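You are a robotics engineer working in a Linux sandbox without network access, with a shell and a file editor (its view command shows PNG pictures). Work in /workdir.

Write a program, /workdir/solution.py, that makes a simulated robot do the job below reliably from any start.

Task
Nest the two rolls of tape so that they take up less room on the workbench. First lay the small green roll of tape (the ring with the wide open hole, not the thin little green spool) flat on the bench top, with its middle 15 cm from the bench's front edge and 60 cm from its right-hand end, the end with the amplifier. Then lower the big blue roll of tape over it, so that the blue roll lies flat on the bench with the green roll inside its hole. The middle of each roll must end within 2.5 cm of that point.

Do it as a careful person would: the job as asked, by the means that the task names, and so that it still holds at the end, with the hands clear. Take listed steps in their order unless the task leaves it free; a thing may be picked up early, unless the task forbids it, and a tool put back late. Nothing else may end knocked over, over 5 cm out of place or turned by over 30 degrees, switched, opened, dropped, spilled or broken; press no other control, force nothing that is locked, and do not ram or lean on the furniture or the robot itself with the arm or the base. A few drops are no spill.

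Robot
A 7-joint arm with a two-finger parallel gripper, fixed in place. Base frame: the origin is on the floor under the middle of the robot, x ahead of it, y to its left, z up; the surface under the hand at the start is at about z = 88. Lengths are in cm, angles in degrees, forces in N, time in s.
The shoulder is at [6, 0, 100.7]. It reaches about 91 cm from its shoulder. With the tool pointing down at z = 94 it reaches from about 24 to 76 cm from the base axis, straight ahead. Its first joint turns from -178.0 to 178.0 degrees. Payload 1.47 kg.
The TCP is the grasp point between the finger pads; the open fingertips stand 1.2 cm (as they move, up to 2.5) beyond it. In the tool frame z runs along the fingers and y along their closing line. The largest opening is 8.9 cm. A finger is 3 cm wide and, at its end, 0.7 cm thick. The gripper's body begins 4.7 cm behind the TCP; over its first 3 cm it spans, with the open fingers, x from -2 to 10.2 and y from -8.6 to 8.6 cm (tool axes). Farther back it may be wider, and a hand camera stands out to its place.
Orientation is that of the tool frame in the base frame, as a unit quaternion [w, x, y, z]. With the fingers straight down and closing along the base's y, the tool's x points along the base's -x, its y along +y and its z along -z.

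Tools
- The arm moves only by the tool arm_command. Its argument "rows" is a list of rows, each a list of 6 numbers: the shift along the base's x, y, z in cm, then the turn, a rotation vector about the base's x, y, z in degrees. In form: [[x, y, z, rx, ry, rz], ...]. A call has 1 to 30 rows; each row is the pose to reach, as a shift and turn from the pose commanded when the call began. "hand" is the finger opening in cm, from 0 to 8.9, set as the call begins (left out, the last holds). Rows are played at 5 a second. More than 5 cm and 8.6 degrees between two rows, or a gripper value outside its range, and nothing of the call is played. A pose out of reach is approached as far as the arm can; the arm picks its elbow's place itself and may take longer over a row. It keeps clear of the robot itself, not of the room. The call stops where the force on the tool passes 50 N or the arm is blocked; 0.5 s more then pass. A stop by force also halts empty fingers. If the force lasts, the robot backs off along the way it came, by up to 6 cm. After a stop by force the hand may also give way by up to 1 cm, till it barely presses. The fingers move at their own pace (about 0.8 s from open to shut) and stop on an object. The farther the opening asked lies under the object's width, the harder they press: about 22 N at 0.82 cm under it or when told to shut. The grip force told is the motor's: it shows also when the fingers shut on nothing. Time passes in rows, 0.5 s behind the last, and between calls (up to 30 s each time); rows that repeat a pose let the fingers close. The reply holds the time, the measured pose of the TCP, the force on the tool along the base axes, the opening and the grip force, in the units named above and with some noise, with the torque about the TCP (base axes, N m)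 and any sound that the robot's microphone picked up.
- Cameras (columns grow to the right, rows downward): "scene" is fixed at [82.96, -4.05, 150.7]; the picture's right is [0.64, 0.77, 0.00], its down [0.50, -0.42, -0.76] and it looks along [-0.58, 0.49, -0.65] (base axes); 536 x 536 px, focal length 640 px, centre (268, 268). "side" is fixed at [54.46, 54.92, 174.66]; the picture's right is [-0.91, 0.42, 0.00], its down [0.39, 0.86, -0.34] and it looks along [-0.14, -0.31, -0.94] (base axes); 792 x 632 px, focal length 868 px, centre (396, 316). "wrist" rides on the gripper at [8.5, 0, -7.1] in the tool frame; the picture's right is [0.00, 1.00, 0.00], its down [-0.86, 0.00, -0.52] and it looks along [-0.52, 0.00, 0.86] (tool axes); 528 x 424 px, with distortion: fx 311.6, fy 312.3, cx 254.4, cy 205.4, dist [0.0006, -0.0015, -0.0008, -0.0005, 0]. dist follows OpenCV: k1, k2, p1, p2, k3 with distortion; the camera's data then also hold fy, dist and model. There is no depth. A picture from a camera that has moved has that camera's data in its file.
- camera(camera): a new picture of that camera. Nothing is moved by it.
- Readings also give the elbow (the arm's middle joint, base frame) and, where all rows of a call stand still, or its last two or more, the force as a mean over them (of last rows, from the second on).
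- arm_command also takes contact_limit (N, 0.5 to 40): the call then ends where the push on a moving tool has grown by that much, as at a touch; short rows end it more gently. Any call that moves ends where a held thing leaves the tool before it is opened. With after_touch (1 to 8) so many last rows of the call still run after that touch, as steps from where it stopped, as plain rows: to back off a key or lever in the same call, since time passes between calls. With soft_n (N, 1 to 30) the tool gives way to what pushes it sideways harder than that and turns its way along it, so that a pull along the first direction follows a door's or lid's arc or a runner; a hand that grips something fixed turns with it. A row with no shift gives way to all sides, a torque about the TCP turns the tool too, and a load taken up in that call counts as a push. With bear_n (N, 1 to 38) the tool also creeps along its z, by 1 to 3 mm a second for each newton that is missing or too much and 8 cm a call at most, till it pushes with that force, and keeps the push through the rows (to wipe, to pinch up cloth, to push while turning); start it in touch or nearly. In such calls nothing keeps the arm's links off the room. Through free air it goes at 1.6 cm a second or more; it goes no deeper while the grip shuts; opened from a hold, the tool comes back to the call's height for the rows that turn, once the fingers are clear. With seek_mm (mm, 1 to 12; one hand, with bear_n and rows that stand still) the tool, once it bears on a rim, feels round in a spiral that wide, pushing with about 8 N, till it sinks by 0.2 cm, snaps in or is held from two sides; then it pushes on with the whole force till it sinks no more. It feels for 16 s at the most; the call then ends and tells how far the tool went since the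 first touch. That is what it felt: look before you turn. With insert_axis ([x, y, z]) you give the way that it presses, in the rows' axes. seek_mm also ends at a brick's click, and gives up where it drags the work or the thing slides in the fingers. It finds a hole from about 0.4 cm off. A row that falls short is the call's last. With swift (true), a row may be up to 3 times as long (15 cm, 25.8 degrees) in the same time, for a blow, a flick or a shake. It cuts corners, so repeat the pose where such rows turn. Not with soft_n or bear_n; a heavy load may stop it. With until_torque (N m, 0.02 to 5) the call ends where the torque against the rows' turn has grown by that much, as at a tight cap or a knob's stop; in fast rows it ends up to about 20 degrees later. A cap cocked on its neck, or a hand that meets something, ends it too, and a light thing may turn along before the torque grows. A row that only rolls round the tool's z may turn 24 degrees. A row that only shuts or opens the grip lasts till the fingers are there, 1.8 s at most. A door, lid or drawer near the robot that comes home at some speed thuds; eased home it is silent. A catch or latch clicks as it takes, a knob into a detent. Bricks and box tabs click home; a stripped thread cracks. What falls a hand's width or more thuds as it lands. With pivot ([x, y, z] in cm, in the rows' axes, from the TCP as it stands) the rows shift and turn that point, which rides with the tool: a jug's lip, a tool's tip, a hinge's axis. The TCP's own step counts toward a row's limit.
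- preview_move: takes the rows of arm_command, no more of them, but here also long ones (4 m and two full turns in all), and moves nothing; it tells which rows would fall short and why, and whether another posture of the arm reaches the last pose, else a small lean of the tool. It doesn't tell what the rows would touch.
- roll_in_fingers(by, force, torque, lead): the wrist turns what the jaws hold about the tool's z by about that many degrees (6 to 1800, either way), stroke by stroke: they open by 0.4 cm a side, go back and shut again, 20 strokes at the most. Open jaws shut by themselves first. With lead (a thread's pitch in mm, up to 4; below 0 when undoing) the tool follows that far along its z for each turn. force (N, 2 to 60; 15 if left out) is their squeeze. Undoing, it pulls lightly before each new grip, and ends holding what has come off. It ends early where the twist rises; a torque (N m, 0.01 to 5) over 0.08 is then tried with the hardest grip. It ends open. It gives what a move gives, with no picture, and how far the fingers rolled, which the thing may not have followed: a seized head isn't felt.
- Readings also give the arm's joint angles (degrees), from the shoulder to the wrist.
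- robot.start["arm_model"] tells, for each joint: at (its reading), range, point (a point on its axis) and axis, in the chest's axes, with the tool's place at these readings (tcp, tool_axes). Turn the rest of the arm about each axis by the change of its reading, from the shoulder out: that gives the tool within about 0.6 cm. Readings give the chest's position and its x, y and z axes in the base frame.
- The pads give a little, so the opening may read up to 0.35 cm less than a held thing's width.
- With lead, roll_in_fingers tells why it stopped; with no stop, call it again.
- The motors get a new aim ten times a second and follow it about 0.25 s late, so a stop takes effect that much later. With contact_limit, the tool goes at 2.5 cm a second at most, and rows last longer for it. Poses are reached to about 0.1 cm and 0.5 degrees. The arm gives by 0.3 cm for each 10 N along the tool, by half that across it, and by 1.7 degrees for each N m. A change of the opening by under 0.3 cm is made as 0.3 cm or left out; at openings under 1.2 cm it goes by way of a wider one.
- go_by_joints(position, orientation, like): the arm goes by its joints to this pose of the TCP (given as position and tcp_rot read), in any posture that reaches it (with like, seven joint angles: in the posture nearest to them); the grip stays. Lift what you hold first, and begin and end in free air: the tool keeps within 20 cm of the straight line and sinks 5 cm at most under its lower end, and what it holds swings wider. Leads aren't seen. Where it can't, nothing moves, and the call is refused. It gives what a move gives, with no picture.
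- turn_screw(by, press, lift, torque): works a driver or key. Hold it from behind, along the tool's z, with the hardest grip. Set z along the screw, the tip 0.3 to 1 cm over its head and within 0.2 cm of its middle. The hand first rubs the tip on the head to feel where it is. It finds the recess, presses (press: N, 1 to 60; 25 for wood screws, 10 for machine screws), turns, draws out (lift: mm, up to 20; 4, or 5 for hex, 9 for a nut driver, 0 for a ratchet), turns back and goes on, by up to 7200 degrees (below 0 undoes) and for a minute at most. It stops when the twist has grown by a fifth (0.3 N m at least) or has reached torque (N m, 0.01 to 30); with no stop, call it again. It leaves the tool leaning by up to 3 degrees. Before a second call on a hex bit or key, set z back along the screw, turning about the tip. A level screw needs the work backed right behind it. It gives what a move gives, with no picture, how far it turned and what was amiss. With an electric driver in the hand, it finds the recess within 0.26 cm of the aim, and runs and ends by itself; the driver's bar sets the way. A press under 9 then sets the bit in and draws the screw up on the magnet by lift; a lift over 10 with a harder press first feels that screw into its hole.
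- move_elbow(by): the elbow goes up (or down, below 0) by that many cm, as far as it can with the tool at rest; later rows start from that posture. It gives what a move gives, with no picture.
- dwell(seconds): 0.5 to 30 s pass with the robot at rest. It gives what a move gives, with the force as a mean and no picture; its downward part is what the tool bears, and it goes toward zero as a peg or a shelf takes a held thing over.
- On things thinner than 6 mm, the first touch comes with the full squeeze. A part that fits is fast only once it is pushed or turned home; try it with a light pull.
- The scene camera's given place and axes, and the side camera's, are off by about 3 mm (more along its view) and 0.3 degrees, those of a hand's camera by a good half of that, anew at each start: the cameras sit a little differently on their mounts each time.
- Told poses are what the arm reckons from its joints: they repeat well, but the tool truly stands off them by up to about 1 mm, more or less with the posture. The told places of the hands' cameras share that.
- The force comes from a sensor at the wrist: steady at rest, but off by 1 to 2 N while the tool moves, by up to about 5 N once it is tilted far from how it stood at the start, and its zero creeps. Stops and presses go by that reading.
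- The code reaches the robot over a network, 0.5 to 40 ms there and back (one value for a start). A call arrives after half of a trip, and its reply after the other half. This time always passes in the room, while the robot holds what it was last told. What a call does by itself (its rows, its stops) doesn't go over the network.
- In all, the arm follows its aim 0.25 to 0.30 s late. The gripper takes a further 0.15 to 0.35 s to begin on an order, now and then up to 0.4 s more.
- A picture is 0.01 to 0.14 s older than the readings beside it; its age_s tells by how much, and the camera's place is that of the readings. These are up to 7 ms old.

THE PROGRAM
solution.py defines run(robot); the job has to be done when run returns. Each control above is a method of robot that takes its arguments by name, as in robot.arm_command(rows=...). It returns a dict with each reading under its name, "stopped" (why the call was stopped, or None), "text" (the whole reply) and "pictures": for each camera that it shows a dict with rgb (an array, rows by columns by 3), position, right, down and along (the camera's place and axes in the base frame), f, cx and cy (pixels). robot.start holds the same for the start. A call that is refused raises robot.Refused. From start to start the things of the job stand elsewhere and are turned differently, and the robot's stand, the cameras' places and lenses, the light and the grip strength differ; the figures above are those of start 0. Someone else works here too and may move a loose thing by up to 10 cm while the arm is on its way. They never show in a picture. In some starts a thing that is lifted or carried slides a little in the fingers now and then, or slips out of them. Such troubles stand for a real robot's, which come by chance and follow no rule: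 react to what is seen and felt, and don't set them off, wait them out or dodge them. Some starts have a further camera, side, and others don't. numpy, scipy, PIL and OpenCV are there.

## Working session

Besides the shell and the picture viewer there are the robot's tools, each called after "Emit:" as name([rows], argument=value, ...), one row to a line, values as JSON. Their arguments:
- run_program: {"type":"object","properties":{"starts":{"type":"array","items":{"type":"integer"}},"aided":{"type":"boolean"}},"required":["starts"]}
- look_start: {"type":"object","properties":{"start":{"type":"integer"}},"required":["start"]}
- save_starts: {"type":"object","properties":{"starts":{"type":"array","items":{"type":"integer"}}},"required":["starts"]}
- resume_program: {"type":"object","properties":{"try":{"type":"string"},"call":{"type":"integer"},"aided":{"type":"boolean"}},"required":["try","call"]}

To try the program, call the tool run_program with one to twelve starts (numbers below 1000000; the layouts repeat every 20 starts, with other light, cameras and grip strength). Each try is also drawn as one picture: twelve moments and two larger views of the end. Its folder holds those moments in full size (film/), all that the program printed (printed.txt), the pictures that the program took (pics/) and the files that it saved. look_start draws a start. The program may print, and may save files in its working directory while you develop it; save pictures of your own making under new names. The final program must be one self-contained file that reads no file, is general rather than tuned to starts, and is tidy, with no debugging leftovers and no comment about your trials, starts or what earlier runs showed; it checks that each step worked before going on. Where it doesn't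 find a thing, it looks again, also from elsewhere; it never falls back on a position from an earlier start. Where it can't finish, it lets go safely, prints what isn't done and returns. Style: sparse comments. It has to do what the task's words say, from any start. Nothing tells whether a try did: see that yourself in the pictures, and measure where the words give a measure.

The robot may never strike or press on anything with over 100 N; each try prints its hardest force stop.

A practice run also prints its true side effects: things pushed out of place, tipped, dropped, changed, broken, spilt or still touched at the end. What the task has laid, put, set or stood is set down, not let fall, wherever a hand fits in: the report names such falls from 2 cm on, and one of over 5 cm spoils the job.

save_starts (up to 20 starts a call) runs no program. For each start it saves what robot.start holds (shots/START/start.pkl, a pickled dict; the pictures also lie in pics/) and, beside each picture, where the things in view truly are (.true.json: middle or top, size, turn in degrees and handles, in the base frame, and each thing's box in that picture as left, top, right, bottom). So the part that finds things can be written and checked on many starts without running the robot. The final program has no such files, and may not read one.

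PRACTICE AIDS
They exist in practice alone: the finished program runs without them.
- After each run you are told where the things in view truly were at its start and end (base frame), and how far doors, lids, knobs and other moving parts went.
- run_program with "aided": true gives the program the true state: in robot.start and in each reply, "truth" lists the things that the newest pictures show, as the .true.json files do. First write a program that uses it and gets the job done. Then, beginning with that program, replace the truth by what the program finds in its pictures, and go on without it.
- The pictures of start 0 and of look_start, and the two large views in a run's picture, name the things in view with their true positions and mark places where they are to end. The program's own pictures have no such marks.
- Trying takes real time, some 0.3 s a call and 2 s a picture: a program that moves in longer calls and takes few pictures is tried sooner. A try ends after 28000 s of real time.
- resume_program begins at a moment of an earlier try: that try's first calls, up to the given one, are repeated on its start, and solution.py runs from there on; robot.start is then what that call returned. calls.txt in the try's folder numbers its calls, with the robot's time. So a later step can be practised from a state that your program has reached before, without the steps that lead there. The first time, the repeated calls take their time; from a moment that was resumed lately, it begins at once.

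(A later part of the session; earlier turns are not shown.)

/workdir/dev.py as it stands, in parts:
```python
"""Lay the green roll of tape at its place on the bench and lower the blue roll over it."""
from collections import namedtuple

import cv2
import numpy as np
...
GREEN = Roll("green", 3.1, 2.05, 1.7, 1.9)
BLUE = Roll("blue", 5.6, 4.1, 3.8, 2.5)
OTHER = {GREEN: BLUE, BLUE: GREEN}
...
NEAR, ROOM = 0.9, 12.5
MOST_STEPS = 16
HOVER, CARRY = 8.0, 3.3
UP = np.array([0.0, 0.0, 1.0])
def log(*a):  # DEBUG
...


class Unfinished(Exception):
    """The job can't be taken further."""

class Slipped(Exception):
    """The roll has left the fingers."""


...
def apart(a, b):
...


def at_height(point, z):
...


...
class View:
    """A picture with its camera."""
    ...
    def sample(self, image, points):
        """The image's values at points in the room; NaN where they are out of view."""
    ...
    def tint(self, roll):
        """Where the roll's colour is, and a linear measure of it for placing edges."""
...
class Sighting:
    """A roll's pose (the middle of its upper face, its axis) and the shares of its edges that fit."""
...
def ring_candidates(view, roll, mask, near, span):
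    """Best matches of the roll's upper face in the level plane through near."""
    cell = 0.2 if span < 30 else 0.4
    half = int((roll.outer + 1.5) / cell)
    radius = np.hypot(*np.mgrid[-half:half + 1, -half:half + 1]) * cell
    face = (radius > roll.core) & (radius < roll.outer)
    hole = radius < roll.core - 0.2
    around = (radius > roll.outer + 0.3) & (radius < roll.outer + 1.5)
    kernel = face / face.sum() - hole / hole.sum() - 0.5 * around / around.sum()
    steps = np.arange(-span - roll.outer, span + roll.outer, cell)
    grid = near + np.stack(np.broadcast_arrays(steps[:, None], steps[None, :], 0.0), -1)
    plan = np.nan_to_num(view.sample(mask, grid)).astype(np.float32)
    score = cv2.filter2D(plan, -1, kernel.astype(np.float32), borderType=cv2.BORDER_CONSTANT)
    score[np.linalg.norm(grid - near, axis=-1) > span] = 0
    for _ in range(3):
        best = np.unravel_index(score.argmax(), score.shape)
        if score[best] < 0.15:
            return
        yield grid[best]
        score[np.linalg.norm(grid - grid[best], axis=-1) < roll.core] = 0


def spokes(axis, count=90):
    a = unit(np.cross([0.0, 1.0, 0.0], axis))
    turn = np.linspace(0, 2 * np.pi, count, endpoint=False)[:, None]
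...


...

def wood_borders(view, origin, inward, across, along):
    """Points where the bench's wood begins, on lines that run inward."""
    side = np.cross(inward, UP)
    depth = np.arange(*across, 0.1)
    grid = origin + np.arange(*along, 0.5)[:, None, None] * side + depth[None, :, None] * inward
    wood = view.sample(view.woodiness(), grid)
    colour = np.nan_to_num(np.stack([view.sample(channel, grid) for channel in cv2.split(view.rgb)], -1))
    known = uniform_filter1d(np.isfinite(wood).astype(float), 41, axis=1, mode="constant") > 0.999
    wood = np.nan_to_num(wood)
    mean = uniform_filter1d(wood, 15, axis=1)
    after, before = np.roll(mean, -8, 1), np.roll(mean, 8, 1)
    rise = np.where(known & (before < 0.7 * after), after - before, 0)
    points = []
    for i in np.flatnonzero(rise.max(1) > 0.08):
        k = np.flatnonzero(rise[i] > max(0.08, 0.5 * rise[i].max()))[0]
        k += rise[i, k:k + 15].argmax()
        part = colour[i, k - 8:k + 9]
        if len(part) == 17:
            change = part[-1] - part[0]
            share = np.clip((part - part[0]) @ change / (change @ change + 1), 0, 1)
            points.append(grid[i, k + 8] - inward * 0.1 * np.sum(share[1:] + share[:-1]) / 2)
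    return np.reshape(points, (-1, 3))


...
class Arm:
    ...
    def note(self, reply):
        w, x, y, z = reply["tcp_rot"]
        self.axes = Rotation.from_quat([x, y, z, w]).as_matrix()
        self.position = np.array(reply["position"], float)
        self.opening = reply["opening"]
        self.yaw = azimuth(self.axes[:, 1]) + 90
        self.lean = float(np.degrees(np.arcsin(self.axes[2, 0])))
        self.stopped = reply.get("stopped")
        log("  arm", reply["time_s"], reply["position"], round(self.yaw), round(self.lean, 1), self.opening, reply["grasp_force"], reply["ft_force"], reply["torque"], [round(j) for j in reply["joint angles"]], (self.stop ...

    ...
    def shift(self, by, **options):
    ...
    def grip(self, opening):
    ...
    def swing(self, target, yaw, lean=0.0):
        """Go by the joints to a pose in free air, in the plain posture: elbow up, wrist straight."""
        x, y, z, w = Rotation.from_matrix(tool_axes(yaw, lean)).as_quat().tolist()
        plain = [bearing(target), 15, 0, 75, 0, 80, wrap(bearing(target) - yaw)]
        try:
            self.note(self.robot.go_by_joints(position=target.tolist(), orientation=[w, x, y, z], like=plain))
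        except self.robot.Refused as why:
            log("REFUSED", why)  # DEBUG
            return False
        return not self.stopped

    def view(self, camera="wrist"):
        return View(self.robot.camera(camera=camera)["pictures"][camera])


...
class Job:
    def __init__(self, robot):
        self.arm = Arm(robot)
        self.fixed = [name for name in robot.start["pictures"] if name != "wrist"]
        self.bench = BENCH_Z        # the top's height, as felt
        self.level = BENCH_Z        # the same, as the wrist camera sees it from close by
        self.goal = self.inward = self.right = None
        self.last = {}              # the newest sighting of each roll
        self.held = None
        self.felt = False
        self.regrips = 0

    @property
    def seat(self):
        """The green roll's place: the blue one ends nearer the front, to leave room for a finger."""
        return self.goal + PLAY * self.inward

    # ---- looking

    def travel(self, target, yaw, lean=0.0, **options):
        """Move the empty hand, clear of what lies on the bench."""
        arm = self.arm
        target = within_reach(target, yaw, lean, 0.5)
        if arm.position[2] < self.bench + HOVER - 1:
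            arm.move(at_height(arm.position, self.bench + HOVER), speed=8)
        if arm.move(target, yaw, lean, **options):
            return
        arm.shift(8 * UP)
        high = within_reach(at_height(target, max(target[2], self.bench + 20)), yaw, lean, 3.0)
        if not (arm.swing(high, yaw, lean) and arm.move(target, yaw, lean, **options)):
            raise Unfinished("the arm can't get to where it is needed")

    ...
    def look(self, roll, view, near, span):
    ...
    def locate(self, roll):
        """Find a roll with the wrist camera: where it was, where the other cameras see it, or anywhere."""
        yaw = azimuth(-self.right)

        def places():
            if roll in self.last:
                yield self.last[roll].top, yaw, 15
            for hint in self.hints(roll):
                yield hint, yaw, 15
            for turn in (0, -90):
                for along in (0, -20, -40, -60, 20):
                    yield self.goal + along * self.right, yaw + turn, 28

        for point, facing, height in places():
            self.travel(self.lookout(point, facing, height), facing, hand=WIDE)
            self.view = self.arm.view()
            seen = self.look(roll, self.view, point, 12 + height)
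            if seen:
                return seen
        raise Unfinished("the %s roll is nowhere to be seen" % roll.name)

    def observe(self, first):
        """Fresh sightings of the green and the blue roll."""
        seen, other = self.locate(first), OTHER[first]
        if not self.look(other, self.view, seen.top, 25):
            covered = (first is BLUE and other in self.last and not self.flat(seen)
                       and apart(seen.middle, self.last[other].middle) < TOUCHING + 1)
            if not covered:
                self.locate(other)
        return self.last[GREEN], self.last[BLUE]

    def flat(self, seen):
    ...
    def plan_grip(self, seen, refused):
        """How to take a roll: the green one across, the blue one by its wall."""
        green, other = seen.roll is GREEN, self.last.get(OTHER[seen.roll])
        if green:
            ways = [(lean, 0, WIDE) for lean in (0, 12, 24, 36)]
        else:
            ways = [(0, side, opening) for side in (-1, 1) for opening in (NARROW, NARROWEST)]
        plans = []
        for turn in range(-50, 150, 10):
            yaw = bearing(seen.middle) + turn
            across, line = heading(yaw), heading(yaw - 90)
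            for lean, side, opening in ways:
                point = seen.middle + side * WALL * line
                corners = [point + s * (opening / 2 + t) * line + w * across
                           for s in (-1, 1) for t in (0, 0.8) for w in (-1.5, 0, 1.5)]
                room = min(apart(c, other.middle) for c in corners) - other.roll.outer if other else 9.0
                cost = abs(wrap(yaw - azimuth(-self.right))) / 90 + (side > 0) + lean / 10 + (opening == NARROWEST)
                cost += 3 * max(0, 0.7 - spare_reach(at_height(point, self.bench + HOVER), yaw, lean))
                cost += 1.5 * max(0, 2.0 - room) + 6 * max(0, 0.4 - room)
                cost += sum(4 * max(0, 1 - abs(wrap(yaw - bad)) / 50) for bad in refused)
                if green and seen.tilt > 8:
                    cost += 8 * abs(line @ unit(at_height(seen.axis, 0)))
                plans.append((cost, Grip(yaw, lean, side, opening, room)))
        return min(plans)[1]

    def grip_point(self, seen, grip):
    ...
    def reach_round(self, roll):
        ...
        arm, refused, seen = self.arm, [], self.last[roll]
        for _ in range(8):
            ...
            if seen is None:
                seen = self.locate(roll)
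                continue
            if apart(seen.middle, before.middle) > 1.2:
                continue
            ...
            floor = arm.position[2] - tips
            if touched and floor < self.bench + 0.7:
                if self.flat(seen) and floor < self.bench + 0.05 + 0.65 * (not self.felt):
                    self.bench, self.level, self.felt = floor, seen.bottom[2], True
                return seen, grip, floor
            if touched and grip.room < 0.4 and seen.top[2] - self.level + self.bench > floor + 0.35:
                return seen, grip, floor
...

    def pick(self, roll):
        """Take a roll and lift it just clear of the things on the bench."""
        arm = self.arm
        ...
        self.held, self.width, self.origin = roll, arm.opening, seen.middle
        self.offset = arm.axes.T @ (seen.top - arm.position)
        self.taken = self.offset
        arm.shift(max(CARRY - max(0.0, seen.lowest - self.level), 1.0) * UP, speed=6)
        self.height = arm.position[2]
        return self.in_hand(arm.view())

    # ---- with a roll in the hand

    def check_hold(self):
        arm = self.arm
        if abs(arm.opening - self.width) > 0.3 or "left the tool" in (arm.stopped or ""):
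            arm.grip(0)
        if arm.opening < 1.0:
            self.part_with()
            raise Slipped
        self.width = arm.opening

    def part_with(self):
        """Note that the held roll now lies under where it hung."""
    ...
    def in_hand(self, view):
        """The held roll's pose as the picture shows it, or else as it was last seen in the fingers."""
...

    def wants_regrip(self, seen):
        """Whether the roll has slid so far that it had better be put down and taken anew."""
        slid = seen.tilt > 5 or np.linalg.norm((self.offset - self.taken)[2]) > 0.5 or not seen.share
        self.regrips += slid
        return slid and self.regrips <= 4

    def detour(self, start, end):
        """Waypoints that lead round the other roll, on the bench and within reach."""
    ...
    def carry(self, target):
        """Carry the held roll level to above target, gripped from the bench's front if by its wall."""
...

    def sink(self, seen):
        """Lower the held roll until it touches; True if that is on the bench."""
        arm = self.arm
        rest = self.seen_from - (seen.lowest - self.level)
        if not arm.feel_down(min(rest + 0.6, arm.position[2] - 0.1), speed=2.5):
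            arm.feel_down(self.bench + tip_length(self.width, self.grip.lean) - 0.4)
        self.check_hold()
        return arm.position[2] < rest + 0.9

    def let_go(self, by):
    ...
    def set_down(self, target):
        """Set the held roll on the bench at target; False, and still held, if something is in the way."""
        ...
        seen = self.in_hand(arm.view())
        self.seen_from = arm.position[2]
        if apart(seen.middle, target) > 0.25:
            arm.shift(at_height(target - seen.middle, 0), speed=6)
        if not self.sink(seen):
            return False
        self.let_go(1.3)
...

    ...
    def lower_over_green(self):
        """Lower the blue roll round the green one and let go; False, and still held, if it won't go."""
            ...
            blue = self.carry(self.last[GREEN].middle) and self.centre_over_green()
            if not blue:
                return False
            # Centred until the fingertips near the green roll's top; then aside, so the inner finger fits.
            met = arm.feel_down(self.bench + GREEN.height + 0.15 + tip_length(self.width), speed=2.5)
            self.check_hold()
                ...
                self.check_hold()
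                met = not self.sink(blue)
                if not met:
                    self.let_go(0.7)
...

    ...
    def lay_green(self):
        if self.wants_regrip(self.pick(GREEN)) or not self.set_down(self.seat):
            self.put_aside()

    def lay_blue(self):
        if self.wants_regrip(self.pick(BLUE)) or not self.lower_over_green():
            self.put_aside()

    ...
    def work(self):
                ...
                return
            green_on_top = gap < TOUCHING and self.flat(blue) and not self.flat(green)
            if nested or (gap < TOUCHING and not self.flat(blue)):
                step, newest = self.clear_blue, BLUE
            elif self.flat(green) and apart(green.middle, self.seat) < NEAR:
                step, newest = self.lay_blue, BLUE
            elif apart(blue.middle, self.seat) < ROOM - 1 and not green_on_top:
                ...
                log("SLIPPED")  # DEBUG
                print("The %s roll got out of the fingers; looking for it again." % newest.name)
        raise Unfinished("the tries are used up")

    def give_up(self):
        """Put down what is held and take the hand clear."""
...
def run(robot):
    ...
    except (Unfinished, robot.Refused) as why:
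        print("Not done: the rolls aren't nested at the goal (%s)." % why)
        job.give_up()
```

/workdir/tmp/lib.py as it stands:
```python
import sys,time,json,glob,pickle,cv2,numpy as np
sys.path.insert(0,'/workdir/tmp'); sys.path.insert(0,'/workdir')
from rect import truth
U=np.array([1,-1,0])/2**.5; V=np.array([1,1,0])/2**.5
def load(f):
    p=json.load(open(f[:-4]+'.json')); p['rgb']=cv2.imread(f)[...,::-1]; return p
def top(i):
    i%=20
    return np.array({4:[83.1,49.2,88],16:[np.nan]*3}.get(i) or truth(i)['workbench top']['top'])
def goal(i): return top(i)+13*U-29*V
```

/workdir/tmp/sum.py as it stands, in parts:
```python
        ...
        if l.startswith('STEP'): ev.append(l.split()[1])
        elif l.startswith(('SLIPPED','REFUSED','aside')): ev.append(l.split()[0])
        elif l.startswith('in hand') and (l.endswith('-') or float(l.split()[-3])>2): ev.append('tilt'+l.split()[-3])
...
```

Emit:
run_program(starts=[14,15,16,17,18,19])

```text
start 14: the program ran to its end; ended at 77 s after 50 calls; force stops 0; side effects: none; picture: runs/010_start14/film.png
truly, at the start (base frame, cm): insulating tape middle [33.4, 53.0, 88.9], turned 68.0 degrees; workbench top top [79.5, 52.7, 88.0], turned -45.0 degrees; masking tape middle [48.4, 40.5, 89.2], turned 73.0 degrees
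truly, at the end (base frame, cm): insulating tape middle [68.5, 22.8, 88.9], turned 69.0 degrees; workbench top top [79.5, 52.7, 88.0], turned -45.0 degrees; masking tape middle [68.0, 22.3, 89.2], turned 76.0 degrees; spare guitar neck middle [91.0, 26.1, 89.0], turned -45.0 degrees; green nine-volt battery middle [75.1, 50.9, 88.8], turned -30.0 degrees; white scratchplate middle [93.5, 48.3, 88.1], turned -45.0 degrees; blue plectrum middle [53.0, 61.4, 88.1], turned 55.0 degrees; wire offcut middle [59.5, 65.2, 88.2], turned -5.0 degrees; battery tester middle [74.2, 65.8, 89.3], turned -45.0 degrees
truly, parts that move: tuner switch turns from -14 (shut) to 14 (open) degrees: -14 at the start, -14 to -14 on the way, -14 at the end; second bench drawer slides from 0 (shut) to 360 (open) mm: 0 at the start, 0 to 0 on the way, 0 at the end
The green roll lies inside the blue one at the goal.

start 15: the program ran to its end; ended at 110 s after 85 calls; force stops 0; side effects: none; picture: runs/010_start15/film.png
truly, at the start (base frame, cm): insulating tape middle [36.3, 53.1, 88.9], turned -88.0 degrees; workbench top top [76.0, 49.2, 88.0], turned -45.0 degrees; masking tape middle [55.9, 32.1, 89.2], turned 36.0 degrees
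truly, at the end (base frame, cm): insulating tape middle [65.1, 19.7, 88.9], turned -95.0 degrees; workbench top top [76.0, 49.2, 88.0], turned -45.0 degrees; masking tape middle [64.5, 19.2, 89.2], turned 44.0 degrees; spare guitar neck middle [87.4, 22.6, 89.0], turned -45.0 degrees; green nine-volt battery middle [71.5, 47.3, 88.8], turned -30.0 degrees; white scratchplate middle [89.9, 44.7, 88.1], turned -45.0 degrees; battery test key middle [71.9, 58.5, 90.9], slid to -0.0 (shut 0.0, open 0.2); blue plectrum middle [49.5, 57.9, 88.1], turned 55.0 degrees; wire offcut middle [55.9, 61.7, 88.2], turned -5.0 degrees; battery tester middle [70.7, 62.3, 89.3], turned -45.0 degrees; white lithium cell middle [81.3, 60.1, 91.7], turned -45.0 degrees
truly, parts that move: battery test key slides from 0 (shut) to 2 (open) mm: -0 at the start, -0 to -0 on the way, -0 at the end; tuner switch turns from -14 (shut) to 14 (open) degrees: -14 at the start, -14 to -14 on the way, -14 at the end
The green roll got out of the fingers; looking for it again.
The blue roll got out of the fingers; looking for it again.
The green roll lies inside the blue one at the goal.

start 16: the program ran to its end; ended at 76 s after 51 calls; force stops 0; side effects: none; picture: runs/010_start16/film.png
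truly, at the start (base frame, cm): insulating tape middle [27.8, 50.8, 88.9], turned 151.0 degrees; masking tape middle [44.6, 29.6, 89.2], turned -63.0 degrees
truly, at the end (base frame, cm): insulating tape middle [65.0, 19.8, 88.9], turned 151.0 degrees; masking tape middle [64.5, 19.3, 89.2], turned -67.0 degrees; spare guitar neck middle [87.4, 22.6, 89.0], turned -45.0 degrees; green nine-volt battery middle [71.5, 47.3, 88.8], turned -30.0 degrees; white scratchplate middle [89.9, 44.7, 88.1], turned -45.0 degrees; battery test key middle [71.9, 58.5, 90.9], slid to -0.0 (shut 0.0, open 0.2); blue plectrum middle [49.5, 57.9, 88.1], turned 55.0 degrees; wire offcut middle [55.9, 61.7, 88.2], turned -5.0 degrees; battery tester middle [70.7, 62.3, 89.3], turned -45.0 degrees
truly, parts that move: tuner switch turns from -14 (shut) to 14 (open) degrees: -14 at the start, -14 to -14 on the way, -14 at the end; battery test key slides from 0 (shut) to 2 (open) mm: -0 at the start, -0 to -0 on the way, -0 at the end
The green roll lies inside the blue one at the goal.

start 17: the program ran to its end; ended at 79 s after 56 calls; force stops 0; side effects: none; picture: runs/010_start17/film.png
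truly, at the start (base frame, cm): insulating tape middle [29.6, 55.1, 88.9], turned 118.0 degrees; workbench top top [72.5, 52.7, 88.0], turned -45.0 degrees; masking tape middle [46.7, 34.2, 89.2], turned -48.0 degrees; blue plectrum middle [46.0, 61.4, 88.1], turned 55.0 degrees
truly, at the end (base frame, cm): insulating tape middle [61.2, 23.1, 88.9], turned 119.0 degrees; workbench top top [72.5, 52.7, 88.0], turned -45.0 degrees; masking tape middle [60.7, 22.6, 89.2], turned -46.0 degrees; spare guitar neck middle [83.9, 26.1, 89.0], turned -45.0 degrees; green nine-volt battery middle [68.0, 50.9, 88.8], turned -30.0 degrees; white scratchplate middle [86.4, 48.3, 88.1], turned -45.0 degrees; battery test key middle [68.4, 62.0, 90.9], slid to -0.0 (shut 0.0, open 0.2); blue plectrum middle [46.0, 61.4, 88.1], turned 55.0 degrees; wire offcut middle [52.4, 65.2, 88.2], turned -5.0 degrees; battery tester middle [67.1, 65.8, 89.3], turned -45.0 degrees
truly, parts that move: tuner switch turns from -14 (shut) to 14 (open) degrees: -14 at the start, -14 to -14 on the way, -14 at the end; battery test key slides from 0 (shut) to 2 (open) mm: -0 at the start, -0 to -0 on the way, -0 at the end; tuner input jack turns from 0 (shut) to 8 (open) degrees: 0 at the start, 0 to 0 on the way, 0 at the end; second bench drawer slides from 0 (shut) to 360 (open) mm: 0 at the start, 0 to 0 on the way, 0 at the end
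The green roll lies inside the blue one at the goal.

start 18: the program ran to its end; ended at 83 s after 57 calls; force stops 0; side effects: none; picture: runs/010_start18/film.png
truly, at the start (base frame, cm): insulating tape middle [33.9, 49.8, 88.9], turned 94.0 degrees; workbench top top [76.0, 49.2, 88.0], turned -45.0 degrees; masking tape middle [45.2, 38.3, 89.2], turned 105.0 degrees; green nine-volt battery middle [71.5, 47.3, 88.8], turned -30.0 degrees; blue plectrum middle [49.5, 57.9, 88.1], turned 55.0 degrees
truly, at the end (base frame, cm): insulating tape middle [64.9, 19.6, 88.9], turned 93.0 degrees; workbench top top [76.0, 49.2, 88.0], turned -45.0 degrees; masking tape middle [64.3, 19.1, 89.2], turned 164.0 degrees; spare guitar neck middle [87.4, 22.6, 89.0], turned -45.0 degrees; green nine-volt battery middle [71.5, 47.3, 88.8], turned -30.0 degrees; white scratchplate middle [89.9, 44.7, 88.1], turned -45.0 degrees; battery test key middle [71.9, 58.5, 90.9], slid to -0.0 (shut 0.0, open 0.2); blue plectrum middle [49.5, 57.9, 88.1], turned 55.0 degrees; wire offcut middle [55.9, 61.7, 88.2], turned -5.0 degrees; battery tester middle [70.7, 62.3, 89.3], turned -45.0 degrees; white lithium cell middle [81.3, 60.1, 91.7], turned -45.0 degrees
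truly, parts that move: battery test key slides from 0 (shut) to 2 (open) mm: -0 at the start, -0 to -0 on the way, -0 at the end; second bench drawer slides from 0 (shut) to 360 (open) mm: 0 at the start, 0 to 0 on the way, 0 at the end
The green roll lies inside the blue one at the goal.

start 19: the program ran to its end; ended at 91 s after 64 calls; force stops 0; side effects: none; picture: runs/010_start19/film.png
truly, at the start (base frame, cm): insulating tape middle [29.7, 45.3, 88.9], turned 6.0 degrees; workbench top top [72.5, 45.6, 88.0], turned -45.0 degrees; masking tape middle [49.9, 26.2, 89.2], turned 22.0 degrees
truly, at the end (base frame, cm): insulating tape middle [61.3, 15.9, 88.9], turned 6.0 degrees; workbench top top [72.5, 45.6, 88.0], turned -45.0 degrees; masking tape middle [60.8, 15.4, 89.2], turned 18.0 degrees; spare guitar neck middle [83.9, 19.0, 89.0], turned -45.0 degrees; green nine-volt battery middle [68.0, 43.8, 88.8], turned -30.0 degrees; white scratchplate middle [86.4, 41.2, 88.1], turned -45.0 degrees; battery test key middle [68.4, 55.0, 90.9], slid to -0.0 (shut 0.0, open 0.2); blue plectrum middle [46.0, 54.4, 88.1], turned 55.0 degrees; wire offcut middle [52.4, 58.1, 88.2], turned -5.0 degrees; battery tester middle [67.2, 58.7, 89.3], turned -45.0 degrees
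truly, parts that move: battery test key slides from 0 (shut) to 2 (open) mm: -0 at the start, -0 to -0 on the way, -0 at the end
The blue roll got out of the fingers; looking for it again.
The green roll lies inside the blue one at the goal.
```

```bash
cd /workdir && python3 tmp/sum.py 010; for s in 15 19 18; do echo == $s; grep -v '^  arm' runs/010_start$s/dbg.txt | cut -c1-200; done
```

```text
14 u0.01 v-0.49 76.6s lay_green lay_blue | 0.73 0.66 0.07 True True | The green roll lies inside the blue one 
15 u0.10 v-0.29 110.3s lay_green tilthand aside SLIPPED lay_green lay_blue SLIPPED lay_blue | 0.68 0.79 0.19 True True | The green roll lies inside the blue one 
16 unan vnan 76.0s lay_green lay_blue | 0.65 0.77 0.14 True True | The green roll lies inside the blue one 
17 u-0.07 v-0.55 78.7s lay_green lay_blue | 0.65 0.63 0.08 True True | The green roll lies inside the blue one 
18 u0.12 v-0.45 83.4s lay_green lay_blue | 0.72 0.72 0.09 True True | The green roll lies inside the blue one 
19 u0.11 v-0.61 90.8s lay_green lay_blue SLIPPED lay_blue | 0.72 0.59 0.13 True True | The green roll lies inside the blue one 
== 15
look green [36.24, 53.32, 89.74] 0.0 0.66 0.63
look blue [55.91, 32.23, 90.11] 0.55 1.0 1.0
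end 44.78 134.93 121 48 corner [96.17, -33.92, 88.0] GOAL [64.55, 19.23, 88.0]
look green [36.25, 53.25, 89.51] 0.0 1.0 0.95
look blue -
look blue [55.92, 32.24, 90.15] 0.0 1.0 1.0
STATE 28.77 44.25 15.62 True True
STEP lay_green
plan 130.4 0 0 8.9 21.81
look green [36.23, 53.26, 89.54] 0.0 1.0 0.96
gripped 6.12
in hand green -
aside [36.23, 53.26, 88.59]
SLIPPED
look green [36.34, 53.27, 89.49] 0.0 1.0 0.96
look blue -
look blue [55.92, 32.22, 90.19] 0.0 1.0 1.0
STATE 28.74 44.2 15.6 True True
STEP lay_green
plan 130.33 0 0 8.9 21.79
look green [36.29, 53.32, 89.57] 0.0 1.0 0.96
gripped 6.0
in hand green [-0.06, 0.09, 0.74] [-0.0, 0.0, -1.0] 0.06 1.0 0.91
in hand green [-0.06, 0.11, 0.75] [-0.0, 0.0, -1.0] 0.09 1.0 0.91
look green [65.12, 19.8, 89.54] 0.67 1.0 0.97
look blue -
look blue [55.89, 32.26, 90.21] 0.0 1.0 1.0
STATE 15.51 0.8 15.64 True True
STEP lay_blue
plan 132.88 0 -1 4.4 10.82
look blue [55.91, 32.21, 90.19] 0.0 0.89 0.89
gripped 2.04
in hand blue [0.2, 4.68, 1.23] [0.0, 0.01, -1.0] 0.68 0.81 0.71
SLIPPED
look blue [56.71, 31.21, 90.19] 0.0 1.0 1.0
look green [65.18, 19.66, 89.35] 0.0 1.0 0.99
STATE 14.32 0.76 14.32 True True
STEP lay_blue
plan 131.61 0 -1 4.4 9.66
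look blue [56.67, 31.19, 90.19] 0.0 0.89 0.9
gripped 2.04
in hand blue [0.1, 4.69, 0.96] [-0.0, -0.0, -1.0] 0.29 0.8 0.69
in hand blue [0.09, 4.66, 1.3] [0.0, 0.0, -1.0] 0.4 0.82 0.72
green below [65.03, 19.77, 89.59] 0.56 0.47
miss [-0.23, 0.13, 0.0]
look blue [64.51, 19.42, 90.19] 0.0 1.0 1.0
look green [65.01, 19.88, 89.68] 0.0 1.0 0.81
STATE 0.68 0.79 0.19 True True
== 19
look green [29.57, 45.21, 89.86] 0.0 1.0 0.89
look blue [49.84, 26.12, 90.37] 0.0 1.0 1.0
end 44.87 135.03 96 48 corner [92.53, -37.71, 88.0] GOAL [60.83, 15.39, 88.0]
look green [29.6, 45.16, 89.75] 0.0 1.0 0.94
look blue -
look blue [49.82, 26.13, 90.45] 0.0 1.0 1.0
STATE 27.77 43.14 15.38 True True
STEP lay_green
plan 132.41 0 0 8.9 20.69
look green [29.64, 45.18, 89.77] 0.0 1.0 0.96
gripped 6.15
in hand green [0.01, -0.04, 0.49] [-0.0, 0.01, -1.0] 0.6 1.0 0.94
in hand green [0.01, -0.05, 0.48] [0.0, 0.01, -1.0] 0.55 1.0 0.95
look green [61.26, 15.86, 89.69] 0.0 1.0 0.96
look blue -
look blue [49.79, 26.14, 90.44] 0.0 1.0 1.0
STATE 15.41 0.63 15.41 True True
STEP lay_blue
plan 130.84 0 -1 4.4 11.12
look blue [49.86, 26.14, 90.42] 0.0 0.89 0.89
gripped 0.0
SLIPPED
look blue [49.32, 36.08, 90.44] 0.0 0.88 0.82
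look green [61.39, 15.76, 89.7] 0.0 1.0 0.98
STATE 23.63 0.67 23.67 True True
STEP lay_blue
plan 139.79 0 -1 4.4 17.74
look blue [49.34, 36.1, 90.42] 0.0 0.9 0.9
gripped 2.03
in hand blue [-0.13, 4.51, 0.76] [-0.0, 0.0, -1.0] 0.12 0.81 0.71
in hand blue [-0.1, 4.48, 0.78] [-0.0, 0.0, -1.0] 0.35 0.81 0.7
green below [61.29, 15.88, 89.82] 0.53 0.45
miss [-0.07, 0.12, 0.0]
look blue [60.73, 15.32, 90.45] 0.0 1.0 1.0
look green [61.28, 15.79, 89.69] 2.12 1.0 0.81
STATE 0.72 0.59 0.13 True True
== 18
look green [33.98, 49.9, 89.72] 0.0 1.0 1.0
look blue [45.24, 38.47, 90.48] 0.0 1.0 1.0
end 44.9 134.99 109 48 corner [96.17, -33.99, 88.0] GOAL [64.45, 19.1, 88.0]
look green [33.94, 49.84, 89.85] 0.0 1.0 0.95
look blue [45.26, 38.38, 90.45] 0.0 1.0 1.0
STATE 16.1 43.3 27.2 True True
STEP lay_green
plan 130.72 0 0 8.9 9.35
look green [33.97, 49.84, 89.91] 0.0 1.0 0.95
gripped 6.14
in hand green [-0.08, 0.04, 0.32] [-0.0, -0.0, -1.0] 0.26 1.0 0.94
in hand green [-0.04, 0.07, 0.3] [-0.0, -0.0, -1.0] 0.22 1.0 0.96
look green [64.93, 19.68, 89.87] 0.4 1.0 0.98
look blue -
look blue [45.24, 38.43, 90.56] 0.0 1.0 1.0
STATE 27.2 0.75 27.25 True True
STEP lay_blue
plan 134.4 0 -1 4.4 22.7
look blue [45.22, 38.15, 90.57] 0.28 0.89 0.89
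plan 184.21 0 -1 4.4 17.74
look blue [43.23, 29.49, 90.56] 0.0 0.96 0.96
plan 78.39 0 -1 4.4 21.97
look blue [43.33, 29.48, 90.59] 0.0 0.9 0.89
gripped 2.05
in hand blue [0.01, 4.64, 0.51] [0.0, -0.01, -1.0] 0.62 0.81 0.71
in hand blue [0.01, 4.6, 0.48] [0.0, -0.01, -1.0] 0.71 0.81 0.69
green below [64.87, 19.65, 89.99] 0.52 0.44
miss [-0.07, 0.01, 0.0]
look blue [64.39, 19.17, 90.56] 0.0 1.0 1.0
look green [64.95, 19.62, 89.85] 1.88 1.0 0.81
STATE 0.72 0.72 0.09 True True
```

View /workdir/runs/010_start15/film.png

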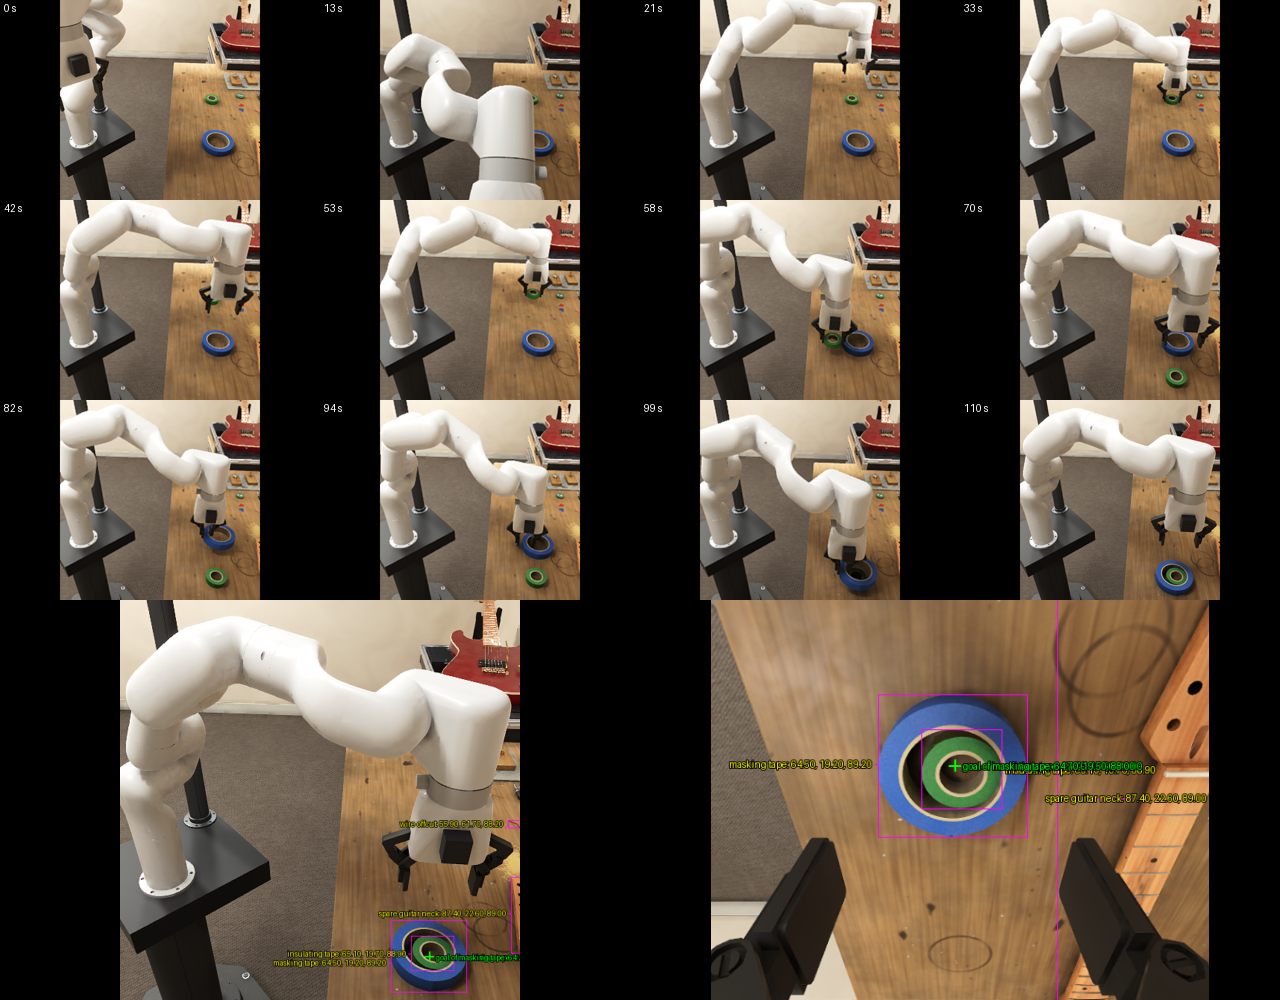

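```bash
cd /workdir && cp dev.py tmp/dev_v1.py && python3 - <<'EOF'
s = open('dev.py').read()
def rep(a, b):
    global s
    assert s.count(a) == 1, (s.count(a), a)
    s = s.replace(a, b)

rep('''class Slipped(Exception):
    """The roll has left the fingers."""''', '''class Lost(Exception):
    """The roll isn't in the fingers."""''')
s = s.replace('Slipped', 'Lost')

rep('''def wood_borders(''', '''def still_there(view, seen):
    """Whether the roll's upper face lies where it was seen."""
    face = seen.top + spokes(seen.axis) * (seen.roll.core + seen.roll.outer) / 2
    log("still", np.nan_to_num(view.sample(view.tint(seen.roll)[0], face)).mean())  # DEBUG
    return np.nan_to_num(view.sample(view.tint(seen.roll)[0], face)).mean() > 0.5


def wood_borders(''')

rep('''        self.opening = reply["opening"]
''', '''        self.opening, self.squeeze = reply["opening"], reply["grasp_force"]
''')

rep('''        self.last = {}              # the newest sighting of each roll
        self.held = None
        self.felt = False
        self.regrips = 0
''', '''        self.felt = False
        self.last = {}              # the newest sighting of each roll
        self.held = None            # the roll in the hand
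        self.grip = self.width = None
        self.origin = None          # where it was taken from
        self.offset = None          # the middle of its upper face, in the tool frame
        self.height = None          # the TCP's height for carrying it
        self.regrips = 0
        self.green_laid = False
''')

rep('''            self.view = self.arm.view()
            seen = self.look(roll, self.view, point, 12 + height)
            if seen:
                return seen
''', '''            view = self.arm.view()
            seen = self.look(roll, view, point, 12 + height)
            if seen:
                return seen, view
''')
rep('''        seen, other = self.locate(first), OTHER[first]
        if not self.look(other, self.view, seen.top, 25):
''', '''        (seen, view), other = self.locate(first), OTHER[first]
        if not self.look(other, view, seen.top, 25):
''')
rep('''        return min(plans)[1]
''', '''        return min(plans, key=lambda plan: plan[0])[1]
''')
rep('''                seen = self.locate(roll)
                continue
''', '''                seen, _ = self.locate(roll)
                continue
''')
rep('''            if touched and floor < self.bench + 0.7:
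                if self.flat(seen) and floor < self.bench + 0.05 + 0.65 * (not self.felt):
                    self.bench, self.level, self.felt = floor, seen.bottom[2], True
                return seen, grip, floor
''', '''            if not still_there(arm.view(), seen):
                continue
            if touched and floor < self.bench + 0.7:
                if self.flat(seen):
                    self.bench = min(self.bench, floor) if self.felt else floor
                    self.level, self.felt = seen.bottom[2], True
                return seen, grip, floor
            # A finger that stands on the other roll may still reach the top of this one's wall.
''')
rep('''        """Take a roll and lift it just clear of the things on the bench."""''',
    '''        """Take a roll and lift it just clear of the other; False if it had better be taken anew."""''')
rep('''        self.offset = arm.axes.T @ (seen.top - arm.position)
        self.taken = self.offset
''', '''        self.offset = taken = arm.axes.T @ (seen.top - arm.position)
''')
rep('''        self.height = arm.position[2]
        return self.in_hand(arm.view())
''', '''        self.height = arm.position[2]
        self.check_hold()
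        seen = self.in_hand(arm.view())
        askew = seen.tilt > 5 or abs(self.offset[2] - taken[2]) > 0.5 or not seen.share
        self.regrips += askew
        return not askew or self.regrips > MOST_REGRIPS
''')
rep('''MOST_STEPS = 16
''', '''MOST_STEPS, MOST_REGRIPS = 16, 4
''')
rep('''        if abs(arm.opening - self.width) > 0.3 or "left the tool" in (arm.stopped or ""):
            arm.grip(0)
        if arm.opening < 1.0:
            self.part_with()
            raise Lost
        self.width = arm.opening
''', '''        for _ in range(3):
            steady = abs(arm.opening - self.width) < 0.3 and arm.squeeze > 5
            self.width = arm.opening
            if arm.opening < 1.0 or (steady and "left the tool" not in (arm.stopped or "")):
                break
            arm.grip(0)
        if arm.opening < 1.0:
            self.part_with()
            raise Lost
''')
rep('''        arm = self.arm
        self.check_hold()
        top = arm.position + arm.axes @ self.offset
''', '''        arm = self.arm
        top = arm.position + arm.axes @ self.offset
''')
rep('''    def wants_regrip(self, seen):
        """Whether the roll has slid so far that it had better be put down and taken anew."""
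        slid = seen.tilt > 5 or np.linalg.norm((self.offset - self.taken)[2]) > 0.5 or not seen.share
        self.regrips += slid
        return slid and self.regrips <= 4

''', '')
rep('''    def sink(self, seen):
        """Lower the held roll until it touches; True if that is on the bench."""
        arm = self.arm
        rest = self.seen_from - (seen.lowest - self.level)
''', '''    def resting_height(self, seen):
        """The TCP's height at which the held roll, as just seen, meets the bench."""
        return self.arm.position[2] - (seen.lowest - self.level)

    def sink(self, rest):
        """Lower the held roll until it touches; True if that is on the bench."""
        arm = self.arm
''')
rep('''        return arm.position[2] < rest + 0.9
''', '''        if arm.position[2] < rest + 0.9:
            return True
        seen = self.in_hand(arm.view())
        return seen.share > 0 and self.flat(seen)
''')
rep('''        self.seen_from = arm.position[2]
        if apart(seen.middle, target) > 0.25:
            arm.shift(at_height(target - seen.middle, 0), speed=6)
        if not self.sink(seen):
''', '''        rest = self.resting_height(seen)
        if apart(seen.middle, target) > 0.25:
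            arm.shift(at_height(target - seen.middle, 0), speed=6)
        if not self.sink(rest):
''')
rep('''            self.seen_from = arm.position[2]
''', '')
rep('''            if not blue:
                return False
''', '''            if not blue:
                return False
            rest = self.resting_height(blue)
''')
rep('''                met = not self.sink(blue)
''', '''                met = not self.sink(rest)
''')
rep('''        if self.wants_regrip(self.pick(GREEN)) or not self.set_down(self.seat):
''', '''        if not (self.pick(GREEN) and self.set_down(self.seat)):
''')
rep('''        if self.wants_regrip(self.pick(BLUE)) or not self.lower_over_green():
''', '''        if not (self.pick(BLUE) and self.lower_over_green()):
''')
rep('''            green_on_top = gap''', '''            self.green_laid = self.flat(green) and apart(green.middle, self.seat) < NEAR
            green_on_top = gap''')
rep('''            elif self.flat(green) and apart(green.middle, self.seat) < NEAR:
''', '''            elif self.green_laid:
''')
rep('''print("The %s roll got out of the fingers; looking for it again." % newest.name)''',
    '''print("The %s roll isn't in the fingers; looking for it again." % newest.name)''')
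rep('''        print("Not done: the rolls aren't nested at the goal (%s)." % why)
        job.give_up()''', '''        undone = "" if job.green_laid else "laying the green roll at its place and "
        print("Not done: %slowering the blue roll over the green one (%s)." % (undone, why))
        with suppress(robot.Refused):
            job.give_up()''')
rep('''from collections import namedtuple
''', '''from collections import namedtuple
from contextlib import suppress
''')
rep('''        except self.robot.Refused as why:
            log("REFUSED", why)  # DEBUG
''', '''        except self.robot.Refused:
            log("REFUSED")  # DEBUG
''')
open('dev.py', 'w').write(s)
EOF
python3 -c "import ast;ast.parse(open('/workdir/dev.py').read())"; cat tmp/lib.py; ls runs/010_start15 runs/010_start15/pics | head -50
```

```text
import sys,time,json,glob,pickle,cv2,numpy as np
sys.path.insert(0,'/workdir/tmp'); sys.path.insert(0,'/workdir')
from rect import truth
U=np.array([1,-1,0])/2**.5; V=np.array([1,1,0])/2**.5
def load(f):
    p=json.load(open(f[:-4]+'.json')); p['rgb']=cv2.imread(f)[...,::-1]; return p
def top(i):
    i%=20
    return np.array({4:[83.1,49.2,88],16:[np.nan]*3}.get(i) or truth(i)['workbench top']['top'])
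def goal(i): return top(i)+13*U-29*V
runs/010_start15:
calls.txt
dbg.txt
film
film.png
pics
printed.txt
solution.py

runs/010_start15/pics:
000_scene.json
000_scene.png
000_side.json
000_side.png
000_wrist.json
000_wrist.png
003_wrist.json
003_wrist.png
007_wrist.json
007_wrist.png
011_wrist.json
011_wrist.png
013_wrist.json
013_wrist.png
015_wrist.json
015_wrist.png
024_wrist.json
024_wrist.png
025_scene.json
025_scene.png
026_side.json
026_side.png
031_wrist.json
031_wrist.png
034_wrist.json
034_wrist.png
036_wrist.json
036_wrist.png
045_wrist.json
045_wrist.png
050_wrist.json
050_wrist.png
059_wrist.json
059_wrist.png
061_wrist.json
061_wrist.png
063_wrist.json
063_wrist.png
072_wrist.json
072_wrist.png
```

```bash
cd /workdir && python3 - <<'EOF'
s = open('dev.py').read()
def rep(a, b):
    global s
    assert s.count(a) == 1, (s.count(a), a)
    s = s.replace(a, b)
rep('''        return View(self.robot.camera(camera=camera)["pictures"][camera])
''', '''        reply = self.robot.camera(camera=camera)
        self.note(reply)
        return View(reply["pictures"][camera])
''')
rep('''        self.check_hold()
        seen = self.in_hand(arm.view())
        askew''', '''        self.check_hold()
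        seen = self.in_hand(arm.view())
        askew''')
rep('''        arm = self.arm
        top = arm.position + arm.axes @ self.offset
''', '''        arm = self.arm
        self.check_hold()
        top = arm.position + arm.axes @ self.offset
''')
open('dev.py', 'w').write(s)
EOF
cat > tmp/stage.py <<'EOF'
"""usage: stage.py start:scenario ...  -> writes solution.py = dev.py + staged mishaps"""
import sys, pickle, numpy as np
table = []
for a in sys.argv[1:]:
    i, sc = a.split(':', 1)
    st = pickle.load(open(f'/workdir/shots/{i}/start.pkl', 'rb'))
    table.append((list(map(float, st['pictures']['scene']['position'])), sc))
code = open('/workdir/dev.py').read() + '''

TABLE = %r
_Job = Job
class Job(_Job):
    def __init__(self, robot):
        super().__init__(robot)
        p = np.array(robot.start["pictures"]["scene"]["position"])
        self.sc = min(TABLE, key=lambda t: np.linalg.norm(p - t[0]))[1].split(",")
        self.d = (float(self.sc[1]), float(self.sc[2]))
        log("SCENARIO", self.sc)
        print("staged", self.sc)
    def off(self):
        return self.d[0] * self.right + self.d[1] * self.inward
    def drop(self, target):
        self.detour = lambda a, b: []
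        self.carry(target)
        del self.detour
        self.part_with()
        self.arm.grip(self.width + 2.2)
        self.sc[0] = ""
        log("DROPPED")
        raise Lost
    def lay_green(self):
        k = self.sc[0]
        if k == "g":
            self.pick(GREEN); self.drop(self.last[BLUE].middle + self.off())
        elif k == "gmove":
            self.sc[0] = "lie"
            self.pick(GREEN); self.set_down(self.seat + self.off())
            self.last[GREEN] = Sighting(GREEN, at_height(self.seat, self.level + 1.9), UP, 1, 1)
            _Job.lay_blue(self)
        elif k == "gput":
            self.sc[0] = ""
            self.pick(GREEN); self.set_down(self.seat + self.off())
        elif k == "bput":
            self.sc[0] = ""
            self.pick(BLUE); self.set_down(self.seat + self.off())
        elif k == "bnext":
            self.sc[0] = ""
            self.pick(BLUE); self.set_down(self.last[GREEN].middle + self.off())
        elif k == "quit":
            self.pick(GREEN); raise Unfinished("staged")
        else:
            _Job.lay_green(self)
    def lay_blue(self):
        k = self.sc[0]
        if k == "b":
            self.pick(BLUE); self.drop(self.last[GREEN].middle + self.off())
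        elif k == "bafter":
            self.sc[0] = ""
            self.pick(BLUE); self.set_down(self.seat + self.off())
        else:
            _Job.lay_blue(self)
''' % table
open('/workdir/solution.py', 'w').write(code)
EOF
sed -i "s/'SLIPPED','REFUSED','aside'/'SLIPPED','REFUSED','aside','DROPPED'/" tmp/sum.py
python3 tmp/stage.py 1:b,-1.5,0 2:b,-3.2,0 3:b,-6,0 5:b,0,1.8 6:b,0,-2 9:b,1.3,0.3
```

```text
(no output)
```

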